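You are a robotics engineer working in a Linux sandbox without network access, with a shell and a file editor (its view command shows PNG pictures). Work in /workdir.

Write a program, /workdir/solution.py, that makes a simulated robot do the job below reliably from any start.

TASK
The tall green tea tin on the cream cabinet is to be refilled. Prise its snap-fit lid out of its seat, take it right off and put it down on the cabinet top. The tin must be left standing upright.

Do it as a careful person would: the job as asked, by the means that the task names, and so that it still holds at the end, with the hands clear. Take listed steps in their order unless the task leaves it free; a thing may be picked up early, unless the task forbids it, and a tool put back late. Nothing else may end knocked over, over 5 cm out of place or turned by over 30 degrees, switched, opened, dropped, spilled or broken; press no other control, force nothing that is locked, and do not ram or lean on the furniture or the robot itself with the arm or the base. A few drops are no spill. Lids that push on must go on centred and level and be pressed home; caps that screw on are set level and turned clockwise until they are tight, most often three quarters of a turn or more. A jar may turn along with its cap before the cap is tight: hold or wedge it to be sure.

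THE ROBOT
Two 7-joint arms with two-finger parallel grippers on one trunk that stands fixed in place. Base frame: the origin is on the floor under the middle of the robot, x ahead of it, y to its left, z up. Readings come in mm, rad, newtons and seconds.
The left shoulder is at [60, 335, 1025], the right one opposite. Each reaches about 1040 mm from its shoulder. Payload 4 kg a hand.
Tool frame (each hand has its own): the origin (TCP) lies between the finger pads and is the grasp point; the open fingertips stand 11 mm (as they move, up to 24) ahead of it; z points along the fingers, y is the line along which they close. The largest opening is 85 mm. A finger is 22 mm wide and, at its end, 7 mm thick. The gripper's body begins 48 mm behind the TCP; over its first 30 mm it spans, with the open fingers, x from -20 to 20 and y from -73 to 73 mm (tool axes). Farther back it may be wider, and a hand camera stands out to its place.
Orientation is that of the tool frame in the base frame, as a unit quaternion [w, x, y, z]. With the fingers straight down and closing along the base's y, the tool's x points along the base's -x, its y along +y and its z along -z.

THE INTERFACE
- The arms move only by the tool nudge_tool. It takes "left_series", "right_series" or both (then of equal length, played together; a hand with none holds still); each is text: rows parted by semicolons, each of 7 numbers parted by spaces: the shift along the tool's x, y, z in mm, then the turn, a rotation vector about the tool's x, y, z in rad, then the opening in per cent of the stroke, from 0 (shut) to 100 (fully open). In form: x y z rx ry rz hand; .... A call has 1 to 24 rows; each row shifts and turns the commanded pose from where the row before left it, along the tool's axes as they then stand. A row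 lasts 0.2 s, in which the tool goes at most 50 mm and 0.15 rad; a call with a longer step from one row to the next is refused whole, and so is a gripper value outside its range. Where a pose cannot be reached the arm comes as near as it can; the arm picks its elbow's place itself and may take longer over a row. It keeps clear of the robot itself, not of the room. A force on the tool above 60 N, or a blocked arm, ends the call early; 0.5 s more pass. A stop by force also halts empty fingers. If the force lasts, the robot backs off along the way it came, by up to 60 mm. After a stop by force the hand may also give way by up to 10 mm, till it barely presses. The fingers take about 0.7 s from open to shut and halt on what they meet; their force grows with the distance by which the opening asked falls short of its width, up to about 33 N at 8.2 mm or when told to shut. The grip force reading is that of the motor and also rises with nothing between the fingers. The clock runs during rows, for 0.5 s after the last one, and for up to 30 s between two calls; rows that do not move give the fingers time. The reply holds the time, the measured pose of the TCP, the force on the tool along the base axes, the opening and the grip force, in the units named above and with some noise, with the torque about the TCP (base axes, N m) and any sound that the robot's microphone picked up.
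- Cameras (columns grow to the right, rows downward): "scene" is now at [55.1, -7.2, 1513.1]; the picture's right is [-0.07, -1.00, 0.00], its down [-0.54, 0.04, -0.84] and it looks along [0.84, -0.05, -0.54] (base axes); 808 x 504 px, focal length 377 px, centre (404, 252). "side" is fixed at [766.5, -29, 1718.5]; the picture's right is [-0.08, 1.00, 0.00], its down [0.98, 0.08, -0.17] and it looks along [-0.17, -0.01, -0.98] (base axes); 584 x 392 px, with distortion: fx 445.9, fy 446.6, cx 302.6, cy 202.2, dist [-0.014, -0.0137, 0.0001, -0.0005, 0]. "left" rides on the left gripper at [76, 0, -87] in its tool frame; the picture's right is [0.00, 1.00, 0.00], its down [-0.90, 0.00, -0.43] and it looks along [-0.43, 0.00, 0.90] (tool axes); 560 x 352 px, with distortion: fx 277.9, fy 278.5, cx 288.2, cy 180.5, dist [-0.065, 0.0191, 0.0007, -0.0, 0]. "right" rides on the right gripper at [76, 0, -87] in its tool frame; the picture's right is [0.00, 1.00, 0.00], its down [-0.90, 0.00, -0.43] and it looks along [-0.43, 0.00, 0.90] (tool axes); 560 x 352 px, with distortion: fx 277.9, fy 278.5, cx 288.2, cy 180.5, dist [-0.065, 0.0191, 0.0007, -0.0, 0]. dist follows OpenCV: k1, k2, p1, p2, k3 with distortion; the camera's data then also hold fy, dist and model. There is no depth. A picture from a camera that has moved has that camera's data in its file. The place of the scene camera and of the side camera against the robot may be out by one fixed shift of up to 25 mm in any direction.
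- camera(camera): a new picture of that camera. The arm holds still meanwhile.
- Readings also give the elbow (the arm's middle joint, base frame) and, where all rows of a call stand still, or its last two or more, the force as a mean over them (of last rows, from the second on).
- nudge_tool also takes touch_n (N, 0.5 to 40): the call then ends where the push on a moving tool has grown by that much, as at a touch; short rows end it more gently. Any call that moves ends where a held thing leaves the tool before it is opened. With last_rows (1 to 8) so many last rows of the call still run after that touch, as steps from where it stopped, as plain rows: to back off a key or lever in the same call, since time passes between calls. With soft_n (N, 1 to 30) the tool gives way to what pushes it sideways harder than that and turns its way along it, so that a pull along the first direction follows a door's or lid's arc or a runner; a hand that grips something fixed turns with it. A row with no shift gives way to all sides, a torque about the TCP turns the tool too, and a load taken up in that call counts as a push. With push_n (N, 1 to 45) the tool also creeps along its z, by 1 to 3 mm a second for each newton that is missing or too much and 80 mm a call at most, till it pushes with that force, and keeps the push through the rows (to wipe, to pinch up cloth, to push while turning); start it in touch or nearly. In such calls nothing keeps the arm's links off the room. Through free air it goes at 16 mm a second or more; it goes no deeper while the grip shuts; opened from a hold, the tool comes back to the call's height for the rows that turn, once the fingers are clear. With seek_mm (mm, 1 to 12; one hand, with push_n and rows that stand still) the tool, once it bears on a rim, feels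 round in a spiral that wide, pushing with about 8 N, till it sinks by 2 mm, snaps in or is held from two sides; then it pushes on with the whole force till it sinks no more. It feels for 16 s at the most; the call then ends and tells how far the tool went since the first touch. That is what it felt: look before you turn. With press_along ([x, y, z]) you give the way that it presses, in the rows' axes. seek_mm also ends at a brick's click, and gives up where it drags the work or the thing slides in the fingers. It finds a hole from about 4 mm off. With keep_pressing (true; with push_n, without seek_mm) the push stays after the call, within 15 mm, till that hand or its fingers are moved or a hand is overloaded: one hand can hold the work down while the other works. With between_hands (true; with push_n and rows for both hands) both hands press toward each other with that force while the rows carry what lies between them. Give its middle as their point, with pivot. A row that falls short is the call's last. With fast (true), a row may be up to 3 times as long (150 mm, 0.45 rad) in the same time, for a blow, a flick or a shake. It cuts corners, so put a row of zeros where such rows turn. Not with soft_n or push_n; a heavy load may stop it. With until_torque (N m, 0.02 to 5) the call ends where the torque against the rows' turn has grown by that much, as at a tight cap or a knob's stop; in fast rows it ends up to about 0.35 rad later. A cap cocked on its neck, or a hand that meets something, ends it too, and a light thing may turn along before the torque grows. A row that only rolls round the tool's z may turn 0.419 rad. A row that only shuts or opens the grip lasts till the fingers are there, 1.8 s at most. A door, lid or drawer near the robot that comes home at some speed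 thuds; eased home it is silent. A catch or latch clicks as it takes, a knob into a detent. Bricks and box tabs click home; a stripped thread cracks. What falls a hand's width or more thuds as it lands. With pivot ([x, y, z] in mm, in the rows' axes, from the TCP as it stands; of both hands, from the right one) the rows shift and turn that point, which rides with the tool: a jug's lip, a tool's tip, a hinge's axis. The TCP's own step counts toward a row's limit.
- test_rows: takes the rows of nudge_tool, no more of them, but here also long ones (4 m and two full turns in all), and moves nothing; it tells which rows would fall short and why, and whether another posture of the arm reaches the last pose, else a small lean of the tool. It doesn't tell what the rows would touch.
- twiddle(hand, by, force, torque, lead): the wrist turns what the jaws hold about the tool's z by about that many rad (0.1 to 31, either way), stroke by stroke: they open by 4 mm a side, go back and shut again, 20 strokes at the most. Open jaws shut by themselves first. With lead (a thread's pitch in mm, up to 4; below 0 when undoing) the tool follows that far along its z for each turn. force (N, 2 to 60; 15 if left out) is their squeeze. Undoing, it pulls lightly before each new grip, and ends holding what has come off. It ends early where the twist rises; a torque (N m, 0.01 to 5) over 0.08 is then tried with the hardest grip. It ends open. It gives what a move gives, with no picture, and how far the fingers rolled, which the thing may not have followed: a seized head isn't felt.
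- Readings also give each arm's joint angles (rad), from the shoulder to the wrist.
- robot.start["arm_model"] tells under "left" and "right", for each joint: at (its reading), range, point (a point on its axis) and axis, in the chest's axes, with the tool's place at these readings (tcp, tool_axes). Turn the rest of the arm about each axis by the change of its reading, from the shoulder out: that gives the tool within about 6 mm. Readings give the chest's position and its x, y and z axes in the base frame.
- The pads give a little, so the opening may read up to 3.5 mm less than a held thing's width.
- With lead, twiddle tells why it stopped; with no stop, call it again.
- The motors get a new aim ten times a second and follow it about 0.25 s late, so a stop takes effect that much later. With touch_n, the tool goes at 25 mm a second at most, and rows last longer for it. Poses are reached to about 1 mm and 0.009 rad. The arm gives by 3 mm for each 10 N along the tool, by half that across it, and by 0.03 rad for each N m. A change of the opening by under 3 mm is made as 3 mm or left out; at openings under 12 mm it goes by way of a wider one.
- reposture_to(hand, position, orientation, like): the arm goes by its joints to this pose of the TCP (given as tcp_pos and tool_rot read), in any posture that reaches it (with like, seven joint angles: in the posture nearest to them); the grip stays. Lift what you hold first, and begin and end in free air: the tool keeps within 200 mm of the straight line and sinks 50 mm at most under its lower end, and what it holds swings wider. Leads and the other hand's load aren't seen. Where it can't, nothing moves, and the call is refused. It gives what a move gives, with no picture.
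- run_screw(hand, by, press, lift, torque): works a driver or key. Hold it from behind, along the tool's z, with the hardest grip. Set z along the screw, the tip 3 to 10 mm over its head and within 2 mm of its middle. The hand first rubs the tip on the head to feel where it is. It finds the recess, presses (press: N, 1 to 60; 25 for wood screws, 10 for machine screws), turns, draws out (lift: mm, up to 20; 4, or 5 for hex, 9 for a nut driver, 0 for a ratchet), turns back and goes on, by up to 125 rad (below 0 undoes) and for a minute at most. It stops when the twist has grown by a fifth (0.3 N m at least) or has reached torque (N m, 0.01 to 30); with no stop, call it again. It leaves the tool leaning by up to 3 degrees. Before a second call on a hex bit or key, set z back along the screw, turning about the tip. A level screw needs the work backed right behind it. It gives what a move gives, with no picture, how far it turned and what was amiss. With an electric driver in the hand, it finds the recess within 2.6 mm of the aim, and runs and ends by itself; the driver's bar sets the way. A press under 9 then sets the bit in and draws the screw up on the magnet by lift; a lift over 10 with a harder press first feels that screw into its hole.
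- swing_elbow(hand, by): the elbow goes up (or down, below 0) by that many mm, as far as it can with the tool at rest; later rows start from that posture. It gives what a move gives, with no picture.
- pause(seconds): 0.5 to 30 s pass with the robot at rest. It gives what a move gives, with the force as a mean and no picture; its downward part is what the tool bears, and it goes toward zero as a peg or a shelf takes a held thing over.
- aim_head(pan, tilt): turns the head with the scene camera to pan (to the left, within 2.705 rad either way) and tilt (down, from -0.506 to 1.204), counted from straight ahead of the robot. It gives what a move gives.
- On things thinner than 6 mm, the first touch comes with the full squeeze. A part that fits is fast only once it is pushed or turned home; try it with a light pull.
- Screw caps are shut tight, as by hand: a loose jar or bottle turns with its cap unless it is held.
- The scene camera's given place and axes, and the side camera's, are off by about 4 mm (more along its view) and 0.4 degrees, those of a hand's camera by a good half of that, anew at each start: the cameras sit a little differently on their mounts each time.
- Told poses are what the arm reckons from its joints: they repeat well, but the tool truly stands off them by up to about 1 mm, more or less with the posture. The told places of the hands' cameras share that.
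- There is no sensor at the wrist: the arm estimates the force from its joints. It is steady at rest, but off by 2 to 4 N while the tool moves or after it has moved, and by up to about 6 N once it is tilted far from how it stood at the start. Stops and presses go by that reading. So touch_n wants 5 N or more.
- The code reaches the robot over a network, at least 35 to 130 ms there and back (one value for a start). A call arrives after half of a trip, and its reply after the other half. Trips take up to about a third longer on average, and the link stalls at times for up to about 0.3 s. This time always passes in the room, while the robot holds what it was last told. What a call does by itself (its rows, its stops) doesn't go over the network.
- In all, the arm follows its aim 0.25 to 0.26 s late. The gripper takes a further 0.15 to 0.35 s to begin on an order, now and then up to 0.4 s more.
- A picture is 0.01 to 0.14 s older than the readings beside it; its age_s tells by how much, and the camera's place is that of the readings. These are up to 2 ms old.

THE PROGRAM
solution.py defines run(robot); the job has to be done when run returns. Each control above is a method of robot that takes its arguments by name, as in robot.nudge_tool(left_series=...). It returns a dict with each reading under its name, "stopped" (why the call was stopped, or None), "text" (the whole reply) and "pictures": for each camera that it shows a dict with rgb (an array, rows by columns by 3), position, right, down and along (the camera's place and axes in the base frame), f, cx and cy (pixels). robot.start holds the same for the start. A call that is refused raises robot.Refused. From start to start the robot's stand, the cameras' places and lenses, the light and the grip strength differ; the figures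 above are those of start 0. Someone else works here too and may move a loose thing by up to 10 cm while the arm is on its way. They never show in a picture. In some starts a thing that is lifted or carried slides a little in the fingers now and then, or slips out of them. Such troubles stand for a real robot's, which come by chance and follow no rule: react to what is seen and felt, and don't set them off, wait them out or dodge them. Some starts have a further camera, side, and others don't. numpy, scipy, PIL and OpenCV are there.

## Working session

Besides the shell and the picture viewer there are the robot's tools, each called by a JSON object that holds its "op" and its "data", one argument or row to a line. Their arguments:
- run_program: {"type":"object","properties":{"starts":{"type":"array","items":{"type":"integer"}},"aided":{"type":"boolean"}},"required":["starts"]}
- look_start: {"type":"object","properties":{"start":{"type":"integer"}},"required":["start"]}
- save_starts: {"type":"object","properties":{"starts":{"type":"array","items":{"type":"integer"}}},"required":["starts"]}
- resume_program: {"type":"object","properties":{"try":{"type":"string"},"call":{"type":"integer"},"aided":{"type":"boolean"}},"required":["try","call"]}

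Start 0 reads:
time_s: 0.0
left_tcp_pos: [435.9, 146.0, 1048.3]
left_tool_rot: [0.0, 0.0, 1.0, 0.0]
left_ft_force: [0.0, 0.0, 0.0]
left_moment: [0.0, 0.0, 0.0]
left_opening: 85.2
left_finger_force: 0.1
left_joint angles: [0.051, 0.321, -0.555, 1.518, 0.171, 1.351, 2.522]
left_elbow: [189.9, 330.1, 1425.1]
right_tcp_pos: [413.1, -202.2, 1080.8]
right_tool_rot: [0.0, 0.0, 1.0, 0.0]
right_ft_force: [0.0, 0.0, 0.0]
right_moment: [0.0, 0.0, 0.0]
right_opening: 85.2
right_finger_force: 0.0
right_joint angles: [-0.541, 0.379, -1.257, 1.55, 0.361, 1.475, 2.412]
right_elbow: [183.9, -416.1, 1418.1]
chest position: [0.1, -0.0, 1024.8]
chest axes: [[1.0, -0.0002, 0.0], [0.0002, 1.0, 0.0], [0.0, 0.0, 1.0]]
head pan, tilt: [-0.065, 0.571]
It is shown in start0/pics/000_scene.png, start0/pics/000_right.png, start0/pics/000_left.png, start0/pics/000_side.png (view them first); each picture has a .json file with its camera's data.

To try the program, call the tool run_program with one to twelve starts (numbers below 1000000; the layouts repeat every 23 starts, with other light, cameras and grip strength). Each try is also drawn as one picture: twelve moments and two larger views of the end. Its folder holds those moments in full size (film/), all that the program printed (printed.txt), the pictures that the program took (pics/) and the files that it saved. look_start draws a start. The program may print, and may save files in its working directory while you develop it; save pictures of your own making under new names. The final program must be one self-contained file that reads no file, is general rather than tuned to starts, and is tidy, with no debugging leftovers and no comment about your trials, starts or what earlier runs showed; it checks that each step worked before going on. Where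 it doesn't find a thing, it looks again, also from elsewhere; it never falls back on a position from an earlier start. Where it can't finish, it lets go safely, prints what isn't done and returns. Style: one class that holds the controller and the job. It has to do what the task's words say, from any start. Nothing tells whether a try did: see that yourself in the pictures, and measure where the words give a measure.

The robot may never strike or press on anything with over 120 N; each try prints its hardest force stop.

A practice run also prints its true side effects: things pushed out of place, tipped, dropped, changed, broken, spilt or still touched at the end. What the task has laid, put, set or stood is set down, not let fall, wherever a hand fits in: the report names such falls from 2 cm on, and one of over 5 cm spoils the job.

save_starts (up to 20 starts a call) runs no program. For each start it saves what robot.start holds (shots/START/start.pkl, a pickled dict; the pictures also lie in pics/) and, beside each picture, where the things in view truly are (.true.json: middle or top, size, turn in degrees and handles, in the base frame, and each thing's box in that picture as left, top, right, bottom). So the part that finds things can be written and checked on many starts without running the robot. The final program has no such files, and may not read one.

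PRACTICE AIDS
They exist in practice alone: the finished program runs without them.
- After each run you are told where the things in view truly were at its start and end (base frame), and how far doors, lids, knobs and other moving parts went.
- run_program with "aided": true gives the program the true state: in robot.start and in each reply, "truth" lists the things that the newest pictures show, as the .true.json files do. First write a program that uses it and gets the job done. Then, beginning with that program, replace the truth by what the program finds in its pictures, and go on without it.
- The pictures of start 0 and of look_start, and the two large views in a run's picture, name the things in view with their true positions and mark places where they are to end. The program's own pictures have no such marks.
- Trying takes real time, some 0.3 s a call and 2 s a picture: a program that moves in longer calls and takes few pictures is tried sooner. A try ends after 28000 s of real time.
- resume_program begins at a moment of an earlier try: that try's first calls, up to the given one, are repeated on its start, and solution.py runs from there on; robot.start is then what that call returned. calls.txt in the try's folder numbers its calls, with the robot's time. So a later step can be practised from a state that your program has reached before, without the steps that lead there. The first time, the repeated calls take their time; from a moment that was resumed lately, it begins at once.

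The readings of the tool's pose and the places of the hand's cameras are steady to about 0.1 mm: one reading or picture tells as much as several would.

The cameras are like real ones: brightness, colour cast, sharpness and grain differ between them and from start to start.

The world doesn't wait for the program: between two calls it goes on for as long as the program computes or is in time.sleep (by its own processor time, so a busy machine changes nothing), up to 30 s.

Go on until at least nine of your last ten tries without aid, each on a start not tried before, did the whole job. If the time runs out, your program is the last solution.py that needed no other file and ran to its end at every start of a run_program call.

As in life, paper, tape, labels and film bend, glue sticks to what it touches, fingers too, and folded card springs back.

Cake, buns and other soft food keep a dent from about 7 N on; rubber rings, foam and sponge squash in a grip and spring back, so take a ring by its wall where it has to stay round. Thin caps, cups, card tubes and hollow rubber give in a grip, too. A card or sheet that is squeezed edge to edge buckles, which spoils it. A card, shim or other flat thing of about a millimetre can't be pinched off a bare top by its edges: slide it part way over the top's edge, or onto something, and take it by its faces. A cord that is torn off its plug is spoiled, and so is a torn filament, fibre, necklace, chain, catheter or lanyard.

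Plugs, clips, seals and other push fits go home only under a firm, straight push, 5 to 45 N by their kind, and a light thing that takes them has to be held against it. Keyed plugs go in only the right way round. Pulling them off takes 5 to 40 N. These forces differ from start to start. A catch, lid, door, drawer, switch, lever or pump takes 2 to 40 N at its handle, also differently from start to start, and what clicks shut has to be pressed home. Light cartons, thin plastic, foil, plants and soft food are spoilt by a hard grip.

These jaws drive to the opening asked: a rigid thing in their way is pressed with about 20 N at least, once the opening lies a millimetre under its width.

```bash
cd /workdir; ls -laR . | head -50; cat start0/pics/*.json
```

```text
.:
total 16
drwxr-xr-x  4 agent agent 4096 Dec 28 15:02 .
drwxr-xr-x 22 root  root  4096 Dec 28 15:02 ..
drwxr-xr-x  2 agent agent 4096 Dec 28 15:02 pics
drwxr-xr-x  3 agent agent 4096 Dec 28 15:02 start0

./pics:
total 8
drwxr-xr-x 2 agent agent 4096 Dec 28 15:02 .
drwxr-xr-x 4 agent agent 4096 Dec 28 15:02 ..

./start0:
total 12
drwxr-xr-x 3 agent agent 4096 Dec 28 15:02 .
drwxr-xr-x 4 agent agent 4096 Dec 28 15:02 ..
drwxr-xr-x 2 agent agent 4096 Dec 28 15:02 pics

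./start0/pics:
total 1416
drwxr-xr-x 2 agent agent   4096 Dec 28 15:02 .
drwxr-xr-x 3 agent agent   4096 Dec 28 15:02 ..
-rw-r--r-- 1 agent agent    267 Jan  1  1970 000_left.json
-rw-r--r-- 1 agent agent 275486 Jan  1  1970 000_left.png
-rw-r--r-- 1 agent agent    265 Jan  1  1970 000_right.json
-rw-r--r-- 1 agent agent 267551 Jan  1  1970 000_right.png
-rw-r--r-- 1 agent agent    193 Jan  1  1970 000_scene.json
-rw-r--r-- 1 agent agent 624323 Jan  1  1970 000_scene.png
-rw-r--r-- 1 agent agent    271 Jan  1  1970 000_side.json
-rw-r--r-- 1 agent agent 249734 Jan  1  1970 000_side.png
{"position": [360.6, 145.9, 1135.4], "right": [0.0018, 1.0, 0.0009], "down": [0.9023, -0.002, 0.4312], "along": [0.4312, 0.0001, -0.9023], "f": 277.9, "cx": 288.2, "cy": 180.5, "fy": 278.5, "dist": [-0.065, 0.0191, 0.0007, -0.0, 0], "model": "radial", "age_s": 0.044}{"position": [337.0, -201.6, 1167.8], "right": [0.0005, 1.0, 0.0014], "down": [0.902, -0.0012, 0.4317], "along": [0.4317, 0.001, -0.902], "f": 277.9, "cx": 288.2, "cy": 180.5, "fy": 278.5, "dist": [-0.065, 0.0191, 0.0007, -0.0, 0], "model": "radial", "age_s": 0.02}{"position": [55.1, -7.2, 1513.1], "right": [-0.065, -0.9979, 0.0], "down": [-0.539, 0.0351, -0.8416], "along": [0.8398, -0.0547, -0.5402], "f": 377.3, "cx": 404.0, "cy": 252.0, "age_s": 0.037}{"position": [766.5, -29.0, 1718.5], "right": [-0.077, 0.997, 0.0], "down": [0.982, 0.0759, -0.1727], "along": [-0.1722, -0.0133, -0.985], "f": 445.9, "cx": 302.6, "cy": 202.2, "fy": 446.6, "dist": [-0.014, -0.0137, 0.0001, -0.0005, 0], "model": "radial", "age_s": 0.027}
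```

View /workdir/start0/pics/000_scene.png

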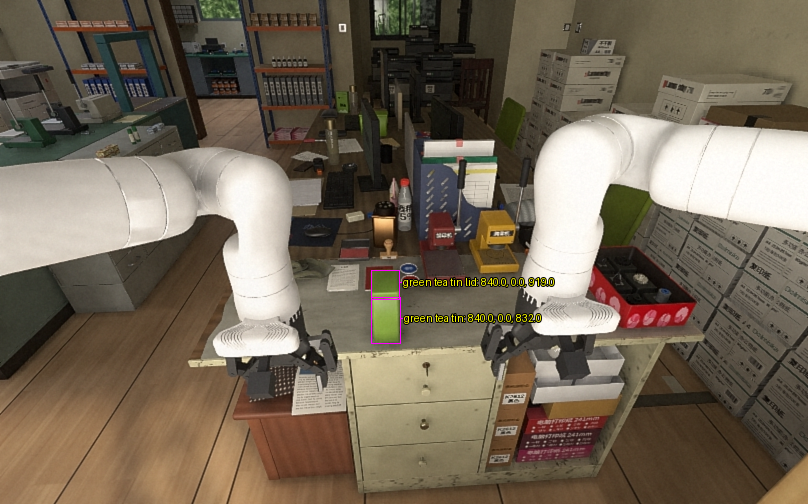

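View /workdir/start0/pics/000_right.png

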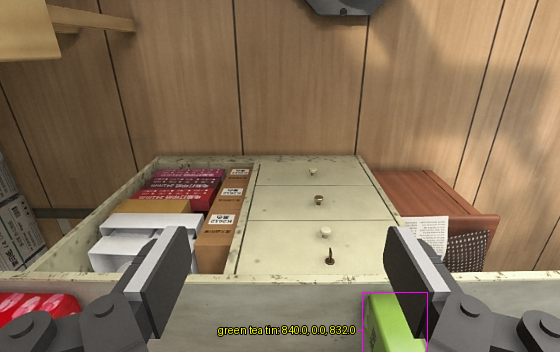

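View /workdir/start0/pics/000_left.png

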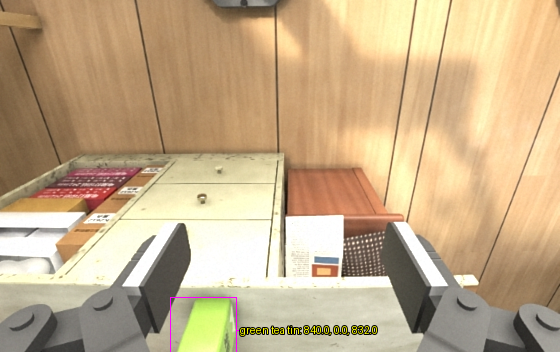

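View /workdir/start0/pics/000_side.png

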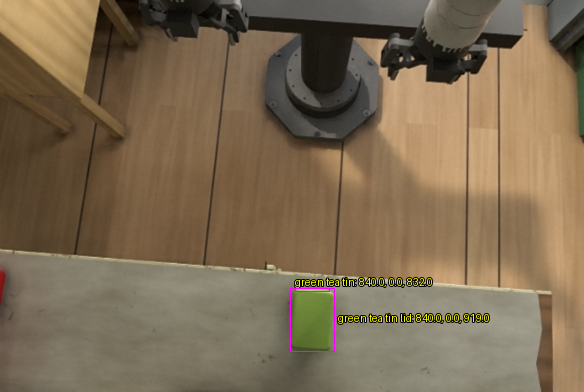

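{"op": "save_starts", "data": {
  "starts": [0,1,2,3,4,5,6,7,8,9,10,11]
}}

```text
shots/0: start.pkl, pics/000_scene.true.json, pics/000_right.true.json, pics/000_left.true.json, pics/000_side.true.json
shots/1: start.pkl, pics/000_scene.true.json, pics/000_right.true.json, pics/000_left.true.json, pics/000_side.true.json
shots/2: start.pkl, pics/000_scene.true.json, pics/000_right.true.json, pics/000_left.true.json, pics/000_side.true.json
shots/3: start.pkl, pics/000_scene.true.json, pics/000_right.true.json, pics/000_left.true.json, pics/000_side.true.json
shots/4: start.pkl, pics/000_scene.true.json, pics/000_right.true.json, pics/000_left.true.json, pics/000_side.true.json
shots/5: start.pkl, pics/000_scene.true.json, pics/000_right.true.json, pics/000_left.true.json, pics/000_side.true.json
shots/6: start.pkl, pics/000_scene.true.json, pics/000_right.true.json, pics/000_left.true.json, pics/000_side.true.json
shots/7: start.pkl, pics/000_scene.true.json, pics/000_right.true.json, pics/000_left.true.json, pics/000_side.true.json
shots/8: start.pkl, pics/000_scene.true.json, pics/000_right.true.json, pics/000_left.true.json, pics/000_side.true.json
shots/9: start.pkl, pics/000_scene.true.json, pics/000_right.true.json, pics/000_left.true.json, pics/000_side.true.json
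shots/10: start.pkl, pics/000_scene.true.json, pics/000_right.true.json, pics/000_left.true.json, pics/000_side.true.json
shots/11: start.pkl, pics/000_scene.true.json, pics/000_right.true.json, pics/000_left.true.json, pics/000_side.true.json
```

```bash
cd /workdir; ls shots shots/0 shots/0/pics; for i in 0 1 2 3 4 5 6 7 8 9 10 11; do echo $i; cat shots/$i/pics/000_scene.true.json; echo; done; python3 -c "
import pickle
d=pickle.load(open('shots/0/start.pkl','rb'))
for k,v in d.items():
    if k!='pictures': print(k,':',v)
print({k:{a:(b if a!='rgb' else b.shape) for a,b in v.items()} for k,v in d['pictures'].items()})
"
```

```text
shots:
0
1
10
11
2
3
4
5
6
7
8
9

shots/0:
pics
start.pkl

shots/0/pics:
000_left.json
000_left.png
000_left.true.json
000_right.json
000_right.png
000_right.true.json
000_scene.json
000_scene.png
000_scene.true.json
000_side.json
000_side.png
000_side.true.json
0
{"time_s": 0.0, "things": [{"name": "green tea tin", "centre": [840.0, 0.0, 832.0], "size": [100.0, 70.0, 155.0], "yaw": 0.0, "tilt": 0, "foot_top_z": [755.0, 910.0], "box": [371, 297, 400, 343]}, {"name": "green tea tin lid", "centre": [840.0, 0.0, 919.0], "size": [100.0, 70.0, 18.0], "yaw": 0.0, "tilt": 0, "foot_top_z": [910.0, 928.0], "box": [371, 270, 399, 299]}]}
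1
{"time_s": 0.0, "things": [{"name": "green tea tin", "centre": [890.0, -50.0, 832.0], "size": [100.0, 70.0, 155.0], "yaw": 0.0, "tilt": 0, "foot_top_z": [755.0, 910.0], "box": [510, 253, 549, 320]}]}
2
{"time_s": 0.0, "things": [{"name": "green tea tin", "centre": [890.0, 0.0, 832.0], "size": [100.0, 70.0, 155.0], "yaw": 0.0, "tilt": 0, "foot_top_z": [755.0, 910.0], "box": [476, 256, 506, 299]}]}
3
{"time_s": 0.0, "things": [{"name": "green tea tin", "centre": [840.0, 0.0, 832.0], "size": [100.0, 70.0, 155.0], "yaw": 0.0, "tilt": 0, "foot_top_z": [755.0, 910.0], "box": [426, 235, 454, 279]}]}
4
{"time_s": 0.0, "things": [{"name": "green tea tin", "centre": [890.0, -50.0, 832.0], "size": [100.0, 70.0, 155.0], "yaw": 0.0, "tilt": 0, "foot_top_z": [755.0, 910.0], "box": [412, 266, 438, 307]}]}
5
{"time_s": 0.0, "things": [{"name": "green tea tin", "centre": [890.0, 0.0, 832.0], "size": [100.0, 70.0, 155.0], "yaw": 0.0, "tilt": 0, "foot_top_z": [755.0, 910.0], "box": [379, 225, 405, 268]}]}
6
{"time_s": 0.0, "things": [{"name": "green tea tin", "centre": [840.0, 0.0, 832.0], "size": [100.0, 70.0, 155.0], "yaw": 0.0, "tilt": 0, "foot_top_z": [755.0, 910.0], "box": [349, 226, 381, 276]}]}
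7
{"time_s": 0.0, "things": [{"name": "green tea tin", "centre": [890.0, -50.0, 832.0], "size": [100.0, 70.0, 155.0], "yaw": 0.0, "tilt": 0, "foot_top_z": [755.0, 910.0], "box": [377, 294, 406, 349]}]}
8
{"time_s": 0.0, "things": [{"name": "green tea tin", "centre": [890.0, 0.0, 832.0], "size": [100.0, 70.0, 155.0], "yaw": 0.0, "tilt": 0, "foot_top_z": [755.0, 910.0], "box": [435, 283, 464, 329]}]}
9
{"time_s": 0.0, "things": [{"name": "green tea tin", "centre": [890.0, -50.0, 832.0], "size": [100.0, 70.0, 155.0], "yaw": 0.0, "tilt": 0, "foot_top_z": [755.0, 910.0], "box": [387, 267, 408, 303]}]}
10
{"time_s": 0.0, "things": [{"name": "green tea tin", "centre": [890.0, 0.0, 832.0], "size": [100.0, 70.0, 155.0], "yaw": 0.0, "tilt": 0, "foot_top_z": [755.0, 910.0], "box": [249, 284, 289, 355]}]}
11
{"time_s": 0.0, "things": [{"name": "green tea tin", "centre": [890.0, -50.0, 832.0], "size": [100.0, 70.0, 155.0], "yaw": 0.0, "tilt": 0, "foot_top_z": [755.0, 910.0], "box": [472, 180, 507, 241]}]}
stopped : None
text : time_s: 0.0
left_tcp_pos: [435.9, 146.0, 1048.3]
left_tool_rot: [0.0, 0.0, 1.0, 0.0]
left_ft_force: [0.0, 0.0, 0.0]
left_moment: [0.0, 0.0, 0.0]
left_opening: 85.2
left_finger_force: 0.1
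left_joint angles: [0.051, 0.321, -0.555, 1.518, 0.171, 1.351, 2.522]
left_elbow: [189.9, 330.1, 1425.1]
right_tcp_pos: [413.1, -202.2, 1080.8]
right_tool_rot: [0.0, 0.0, 1.0, 0.0]
right_ft_force: [0.0, 0.0, 0.0]
right_moment: [0.0, 0.0, 0.0]
right_opening: 85.2
right_finger_force: 0.0
right_joint angles: [-0.541, 0.379, -1.257, 1.55, 0.361, 1.475, 2.412]
right_elbow: [183.9, -416.1, 1418.1]
chest position: [0.1, -0.0, 1024.8]
chest axes: [[1.0, -0.0002, 0.0], [0.0002, 1.0, 0.0], [0.0, 0.0, 1.0]]
head pan, tilt: [-0.065, 0.571]
time_s : 0.0
left_tcp_pos : [435.9, 146.0, 1048.3]
left_tool_rot : [0.0, 0.0, 1.0, 0.0]
left_ft_force : [0.0, 0.0, 0.0]
left_moment : [0.0, 0.0, 0.0]
left_opening : 85.2
left_finger_force : 0.1
left_joint angles : [0.051, 0.321, -0.555, 1.518, 0.171, 1.351, 2.522]
left_elbow : [189.9, 330.1, 1425.1]
right_tcp_pos : [413.1, -202.2, 1080.8]
right_tool_rot : [0.0, 0.0, 1.0, 0.0]
right_ft_force : [0.0, 0.0, 0.0]
right_moment : [0.0, 0.0, 0.0]
right_opening : 85.2
right_finger_force : 0.0
right_joint angles : [-0.541, 0.379, -1.257, 1.55, 0.361, 1.475, 2.412]
right_elbow : [183.9, -416.1, 1418.1]
chest position : [0.1, -0.0, 1024.8]
chest axes : [[1.0, -0.0002, 0.0], [0.0002, 1.0, 0.0], [0.0, 0.0, 1.0]]
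head pan, tilt : [-0.065, 0.571]
arm_model : {'left': {'at': [0.04974, 0.32114, -0.55554, 1.51756, 0.17174, 1.35158, 2.522], 'range': [[-3.05433, 3.05433], [-2.19911, 2.19911], [-3.05433, 3.05433], [0.03491, 2.53073], [-3.05433, 3.05433], [-2.04204, 2.04204], [-3.05433, 3.05433]], 'point': [[60.0, 330.0, -128.4], [60.3, 335.4, 0.0], [126.9, 338.4, 199.6], [189.8, 329.9, 400.3], [351.9, 206.4, 356.1], [436.0, 146.2, 333.1], [435.9, 146.1, 165.6]], 'axis': [[0.0, 0.0, -1.0], [0.0498, 0.9988, 0.0], [0.3152, -0.0157, 0.9489], [0.5422, 0.8236, -0.1665], [0.7946, -0.567, -0.2173], [0.5809, 0.814, 0.0003], [0.0003, 0.0001, -1.0]], 'slides': [False, False, False, False, False, False, False], 'tcp': [436.0, 146.1, 23.6], 'tool_axes': [[-1.0, 0.0003, -0.0003], [0.0003, 1.0, 0.0001], [0.0003, 0.0001, -1.0]]}, 'right': {'at': [-0.54018, 0.37891, -1.25629, 1.54968, 0.36128, 1.47515, 2.41257], 'range': [[-3.05433, 3.05433], [-2.19911, 2.19911], [-3.05433, 3.05433], [0.03491, 2.53073], [-3.05433, 3.05433], [-2.04204, 2.04204], [-3.05433, 3.05433]], 'point': [[60.0, -330.0, -128.4], [57.2, -334.6, 0.0], [120.7, -380.1, 195.5], [183.6, -415.6, 393.1], [334.5, -272.7, 375.6], [413.0, -202.3, 365.6], [413.0, -202.1, 198.1]], 'axis': [[0.0, 0.0, 1.0], [0.5143, 0.8576, 0.0], [-0.3173, 0.1903, -0.929], [-0.5985, 0.7197, 0.3518], [-0.7421, -0.6635, 0.0948], [-0.6665, 0.7455, 0.0], [-0.0005, -0.0004, 1.0]], 'slides': [False, False, False, False, False, False, False], 'tcp': [413.0, -202.0, 56.1], 'tool_axes': [[-1.0, -0.0005, -0.0005], [-0.0005, 1.0, 0.0004], [0.0005, 0.0004, -1.0]]}}
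{'scene': {'position': array([  55.1,   -7.2, 1513.1]), 'right': array([-0.065 , -0.9979,  0.    ]), 'down': array([-0.539 ,  0.0351, -0.8416]), 'along': array([ 0.8398, -0.0547, -0.5402]), 'f': 377.3, 'cx': 404.0, 'cy': 252.0, 'age_s': 0.037, 'rgb': (504, 808, 3)}, 'right': {'position': array([ 337. , -201.6, 1167.8]), 'right': array([5.0e-04, 1.0e+00, 1.4e-03]), 'down': array([ 0.902 , -0.0012,  0.4317]), 'along': array([ 0.4317,  0.001 , -0.902 ]), 'f': 277.9, 'cx': 288.2, 'cy': 180.5, 'fy': 278.5, 'dist': array([-0.065 ,  0.0191,  0.0007, -0.    ,  0.    ]), 'model': 'radial', 'age_s': 0.02, 'rgb': (352, 560, 3)}, 'left': {'position': array([ 360.6,  145.9, 1135.4]), 'right': array([1.8e-03, 1.0e+00, 9.0e-04]), 'down': array([ 0.9023, -0.002 ,  0.4312]), 'along': array([ 4.312e-01,  1.000e-04, -9.023e-01]), 'f': 277.9, 'cx': 288.2, 'cy': 180.5, 'fy': 278.5, 'dist': array([-0.065 ,  0.0191,  0.0007, -0.    ,  0.    ]), 'model': 'radial', 'age_s': 0.044, 'rgb': (352, 560, 3)}, 'side': {'position': array([ 766.5,  -29. , 1718.5]), 'right': array([-0.077,  0.997,  0.   ]), 'down': array([ 0.982 ,  0.0759, -0.1727]), 'along': array([-0.1722, -0.0133, -0.985 ]), 'f': 445.9, 'cx': 302.6, 'cy': 202.2, 'fy': 446.6, 'dist': array([-0.014 , -0.0137,  0.0001, -0.0005,  0.    ]), 'model': 'radial', 'age_s': 0.027, 'rgb': (392, 584, 3)}}
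```

{"op": "save_starts", "data": {
  "starts": [12,13,14,15,16,17,18,19,20,21,22]
}}

```text
shots/12: start.pkl, pics/000_scene.true.json, pics/000_right.true.json, pics/000_left.true.json, pics/000_side.true.json
shots/13: start.pkl, pics/000_scene.true.json, pics/000_right.true.json, pics/000_left.true.json, pics/000_side.true.json
shots/14: start.pkl, pics/000_scene.true.json, pics/000_right.true.json, pics/000_left.true.json, pics/000_side.true.json
shots/15: start.pkl, pics/000_scene.true.json, pics/000_right.true.json, pics/000_left.true.json, pics/000_side.true.json
shots/16: start.pkl, pics/000_scene.true.json, pics/000_right.true.json, pics/000_left.true.json, pics/000_side.true.json
shots/17: start.pkl, pics/000_scene.true.json, pics/000_right.true.json, pics/000_left.true.json, pics/000_side.true.json
shots/18: start.pkl, pics/000_scene.true.json, pics/000_right.true.json, pics/000_left.true.json, pics/000_side.true.json
shots/19: start.pkl, pics/000_scene.true.json, pics/000_right.true.json, pics/000_left.true.json, pics/000_side.true.json
shots/20: start.pkl, pics/000_scene.true.json, pics/000_right.true.json, pics/000_left.true.json, pics/000_side.true.json
shots/21: start.pkl, pics/000_scene.true.json, pics/000_right.true.json, pics/000_left.true.json, pics/000_side.true.json
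shots/22: start.pkl, pics/000_scene.true.json, pics/000_right.true.json, pics/000_left.true.json, pics/000_side.true.json
```

```bash
cd /workdir; cat > ov.py <<'E'
import pickle,json,numpy as np,cv2
from PIL import Image
ims=[];crops=[]
for i in range(23):
    d=pickle.load(open(f'shots/{i}/start.pkl','rb'))
    th={}
    for c in d['pictures']:
        for t in json.load(open(f'shots/{i}/pics/000_{c}.true.json'))['things']:
            th[t['name']]=t
    print(i,[(t['name'][10:],t['centre'],t['size'],t['yaw']) for t in th.values()],d['chest position'],d['chest axes'][0],d['left_tcp_pos'],d['right_tcp_pos'],d['head pan, tilt'],d['pictures']['scene']['position'],{k:(v['rgb'].shape[:2],v['f']) for k,v in d['pictures'].items()})
    ims.append(cv2.resize(d['pictures']['scene']['rgb'],(606,378)))
    b=json.load(open(f'shots/{i}/pics/000_scene.true.json'))['things'][0]['box']
    cx=(b[0]+b[2])//2; cy=(b[1]+b[3])//2-10
    crops.append(cv2.resize(d['pictures']['scene']['rgb'][cy-55:cy+55,cx-40:cx+40],None,fx=3,fy=3,interpolation=cv2.INTER_CUBIC))
ims.append(ims[0]*0);crops.append(crops[0]*0)
Image.fromarray(np.vstack([np.hstack(ims[r*3:r*3+3]) for r in range(4)])).save('pics/ov1.png')
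Image.fromarray(np.vstack([np.hstack(ims[r*3:r*3+3]) for r in range(4,8)])).save('pics/ov2.png')
Image.fromarray(np.vstack([np.hstack(crops[r*8:r*8+8]) for r in range(3)])).save('pics/ov3.png')
E
python3 ov.py; nproc
```

```text
0 [('tin', [840.0, 0.0, 832.0], [100.0, 70.0, 155.0], 0.0), ('tin lid', [840.0, 0.0, 919.0], [100.0, 70.0, 18.0], 0.0)] [0.1, -0.0, 1024.8] [1.0, -0.0002, 0.0] [435.9, 146.0, 1048.3] [413.1, -202.2, 1080.8] [-0.065, 0.571] [  55.1   -7.2 1513.1] {'scene': ((504, 808), 377.3), 'right': ((352, 560), 277.9), 'left': ((352, 560), 277.9), 'side': ((392, 584), 445.9)}
1 [('tin', [890.0, -50.0, 832.0], [100.0, 70.0, 155.0], 0.0)] [0.1, -0.1, 1024.7] [1.0, -0.0002, 0.0] [444.1, 121.0, 1128.0] [470.8, -272.1, 1087.9] [0.312, 0.623] [  47.8   33.5 1507.4] {'scene': ((504, 808), 388.2), 'right': ((352, 560), 277.9), 'left': ((352, 560), 277.9), 'side': ((392, 584), 348.5)}
2 [('tin', [890.0, 0.0, 832.0], [100.0, 70.0, 155.0], 0.0)] [0.1, 0.1, 1024.9] [1.0, -0.0002, 0.0] [427.4, 170.0, 1122.8] [420.6, -185.5, 1140.0] [0.304, 0.621] [  48.    32.6 1507.4] {'scene': ((504, 808), 316.4), 'right': ((352, 560), 277.9), 'left': ((352, 560), 277.9), 'side': ((392, 584), 335.9)}
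3 [('tin', [840.0, 0.0, 832.0], [100.0, 70.0, 155.0], 0.0)] [0.0, -0.0, 1024.8] [1.0, -0.0002, 0.0] [426.9, 171.0, 1144.3] [416.7, -194.4, 1089.6] [0.101, 0.707] [  48.1   10.6 1498.3] {'scene': ((504, 808), 356.2), 'right': ((352, 560), 277.9), 'left': ((352, 560), 277.9), 'side': ((392, 584), 534.0)}
4 [('tin', [890.0, -50.0, 832.0], [100.0, 70.0, 155.0], 0.0)] [0.0, 0.0, 1024.9] [1.0, -0.0002, 0.0] [445.5, 111.8, 1069.0] [429.6, -163.8, 1135.5] [0.019, 0.604] [  53.9    2.1 1509.3] {'scene': ((504, 808), 352.5), 'right': ((352, 560), 277.9), 'left': ((352, 560), 277.9), 'side': ((392, 584), 534.0)}
5 [('tin', [890.0, 0.0, 832.0], [100.0, 70.0, 155.0], 0.0)] [0.0, 0.1, 1024.9] [1.0, -0.0002, 0.0] [420.2, 186.7, 1121.1] [438.9, -139.1, 1125.1] [-0.031, 0.702] [  48.9   -3.4 1498.9] {'scene': ((504, 808), 359.3), 'right': ((352, 560), 277.9), 'left': ((352, 560), 277.9), 'side': ((392, 584), 421.8)}
6 [('tin', [840.0, 0.0, 832.0], [100.0, 70.0, 155.0], 0.0)] [-0.1, -0.2, 1024.8] [1.0, 0.0, 0.0] [481.2, 251.6, 1052.8] [411.1, -204.9, 1131.9] [-0.115, 0.716] [  47.4  -12.1 1497.4] {'scene': ((504, 808), 407.2), 'right': ((352, 560), 277.9), 'left': ((352, 560), 277.9), 'side': ((392, 584), 401.8)}
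7 [('tin', [890.0, -50.0, 832.0], [100.0, 70.0, 155.0], 0.0)] [-0.1, -0.0, 1024.8] [1.0, 0.0, 0.0] [442.8, 125.6, 1125.3] [415.1, -198.4, 1078.6] [-0.096, 0.536] [  56.1  -10.8 1516.9] {'scene': ((504, 808), 396.8), 'right': ((352, 560), 277.9), 'left': ((352, 560), 277.9), 'side': ((392, 584), 432.5)}
8 [('tin', [890.0, 0.0, 832.0], [100.0, 70.0, 155.0], 0.0)] [0.0, 0.0, 1024.8] [1.0, -0.0002, 0.0] [430.7, 162.6, 1105.4] [488.3, -239.8, 1057.3] [0.133, 0.579] [  53.9   14.8 1511.9] {'scene': ((504, 808), 369.1), 'right': ((352, 560), 277.9), 'left': ((352, 560), 277.9), 'side': ((392, 584), 379.8)}
9 [('tin', [890.0, -50.0, 832.0], [100.0, 70.0, 155.0], 0.0)] [0.1, 0.0, 1024.7] [1.0, -0.0002, 0.0] [439.8, 134.6, 1072.0] [429.6, -165.0, 1083.7] [-0.068, 0.593] [  54.1   -7.6 1510.5] {'scene': ((504, 808), 302.1), 'right': ((352, 560), 277.9), 'left': ((352, 560), 277.9), 'side': ((392, 584), 436.5)}
10 [('tin', [890.0, 0.0, 832.0], [100.0, 70.0, 155.0], 0.0)] [-0.0, 0.0, 1024.8] [1.0, -0.0002, 0.0] [410.2, 207.3, 1098.2] [477.6, -260.5, 1073.2] [-0.387, 0.564] [  47.3  -42.1 1513.7] {'scene': ((504, 808), 390.7), 'right': ((352, 560), 277.9), 'left': ((352, 560), 277.9), 'side': ((392, 584), 365.0)}
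11 [('tin', [890.0, -50.0, 832.0], [100.0, 70.0, 155.0], 0.0)] [-0.0, 0.0, 1024.8] [1.0, -0.0002, 0.0] [429.5, 163.6, 1075.1] [412.8, -203.2, 1099.2] [0.222, 0.794] [  40.9   21.8 1489.3] {'scene': ((504, 808), 364.7), 'right': ((352, 560), 277.9), 'left': ((352, 560), 277.9), 'side': ((392, 584), 386.1)}
12 [('tin', [890.0, 0.0, 832.0], [100.0, 70.0, 155.0], 0.0)] [0.3, 0.1, 1024.8] [1.0, -0.0002, 0.0] [408.3, 211.6, 1128.1] [438.0, -140.2, 1045.0] [0.091, 0.555] [  55.5   10.1 1514.9] {'scene': ((504, 808), 364.3), 'right': ((352, 560), 277.9), 'left': ((352, 560), 277.9), 'side': ((392, 584), 534.0)}
13 [('tin', [890.0, 0.0, 832.0], [100.0, 70.0, 155.0], 0.0)] [-0.1, 0.1, 1024.8] [1.0, -0.0002, 0.0] [416.8, 194.6, 1092.9] [488.1, -238.9, 1068.9] [0.218, 0.922] [  32.1   19.5 1477.3] {'scene': ((504, 808), 306.2), 'right': ((352, 560), 277.9), 'left': ((352, 560), 277.9), 'side': ((392, 584), 534.0)}
14 [('tin', [890.0, 0.0, 832.0], [100.0, 70.0, 155.0], 0.0)] [0.0, -0.3, 1025.0] [1.0, -0.0002, 0.0] [414.6, 199.2, 1084.0] [479.1, -257.3, 1042.7] [0.257, 0.473] [  55.1   29.1 1524.1] {'scene': ((504, 808), 342.7), 'right': ((352, 560), 277.9), 'left': ((352, 560), 277.9), 'side': ((392, 584), 478.6)}
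15 [('tin', [890.0, 0.0, 832.0], [100.0, 70.0, 155.0], 0.0), ('tin lid', [890.0, 0.0, 919.0], [100.0, 70.0, 18.0], 0.0)] [0.1, 0.1, 1024.8] [1.0, -0.0002, 0.0] [512.0, 182.4, 1042.3] [438.3, -141.2, 1137.4] [-0.365, 0.648] [  44.7  -38.4 1504.6] {'scene': ((504, 808), 328.0), 'right': ((352, 560), 277.9), 'left': ((352, 560), 277.9), 'side': ((392, 584), 525.5)}
16 [('tin', [890.0, 0.0, 832.0], [100.0, 70.0, 155.0], 0.0)] [0.1, 0.1, 1024.9] [1.0, -0.0002, 0.0] [415.3, 198.3, 1078.9] [410.6, -206.2, 1099.7] [-0.323, 0.469] [  53.   -36.6 1524.6] {'scene': ((504, 808), 308.8), 'right': ((352, 560), 277.9), 'left': ((352, 560), 277.9), 'side': ((392, 584), 428.0)}
17 [('tin', [890.0, 0.0, 832.0], [100.0, 70.0, 155.0], 0.0)] [-0.2, 0.1, 1024.8] [1.0, -0.0002, 0.0] [419.4, 189.0, 1108.9] [426.8, -171.1, 1146.6] [0.112, 0.817] [  41.2   10.9 1487.2] {'scene': ((504, 808), 400.1), 'right': ((352, 560), 277.9), 'left': ((352, 560), 277.9), 'side': ((392, 584), 343.2)}
18 [('tin', [890.0, 0.0, 832.0], [100.0, 70.0, 155.0], 0.0)] [0.2, 0.0, 1025.0] [1.0, -0.0002, 0.0] [436.0, 146.4, 1139.0] [417.1, -193.9, 1071.3] [-0.024, 0.628] [  52.7   -2.7 1506.8] {'scene': ((504, 808), 324.0), 'right': ((352, 560), 277.9), 'left': ((352, 560), 277.9), 'side': ((392, 584), 407.0)}
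19 [('tin', [890.0, 0.0, 832.0], [100.0, 70.0, 155.0], 0.0)] [0.1, 0.2, 1024.8] [1.0, -0.0002, 0.0] [435.2, 150.5, 1073.0] [435.3, -148.2, 1081.9] [-0.342, 0.525] [  50.5  -37.9 1518.1] {'scene': ((504, 808), 418.3), 'right': ((352, 560), 277.9), 'left': ((352, 560), 277.9), 'side': ((392, 584), 434.5)}
20 [('tin', [890.0, 0.0, 832.0], [100.0, 70.0, 155.0], 0.0)] [-0.0, -0.1, 1024.8] [1.0, -0.0002, 0.0] [425.4, 173.9, 1090.2] [410.6, -206.6, 1151.0] [-0.138, 0.833] [  39.8  -13.3 1485.7] {'scene': ((504, 808), 323.8), 'right': ((352, 560), 277.9), 'left': ((352, 560), 277.9), 'side': ((392, 584), 421.4)}
21 [('tin', [890.0, 0.0, 832.0], [100.0, 70.0, 155.0], 0.0)] [0.1, 0.0, 1024.6] [1.0, 0.0, 0.0] [435.8, 146.1, 1072.7] [419.5, -188.8, 1116.6] [-0.307, 0.532] [  51.6  -34.1 1517.4] {'scene': ((504, 808), 369.3), 'right': ((352, 560), 277.9), 'left': ((352, 560), 277.9), 'side': ((392, 584), 396.8)}
22 [('tin', [890.0, 0.0, 832.0], [100.0, 70.0, 155.0], 0.0)] [-0.1, -0.1, 1024.8] [1.0, -0.0002, 0.0] [433.1, 153.3, 1089.4] [415.2, -196.9, 1097.2] [-0.368, 0.557] [  48.4  -40.3 1514.6] {'scene': ((504, 808), 324.5), 'right': ((352, 560), 277.9), 'left': ((352, 560), 277.9), 'side': ((392, 584), 420.6)}
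2
```

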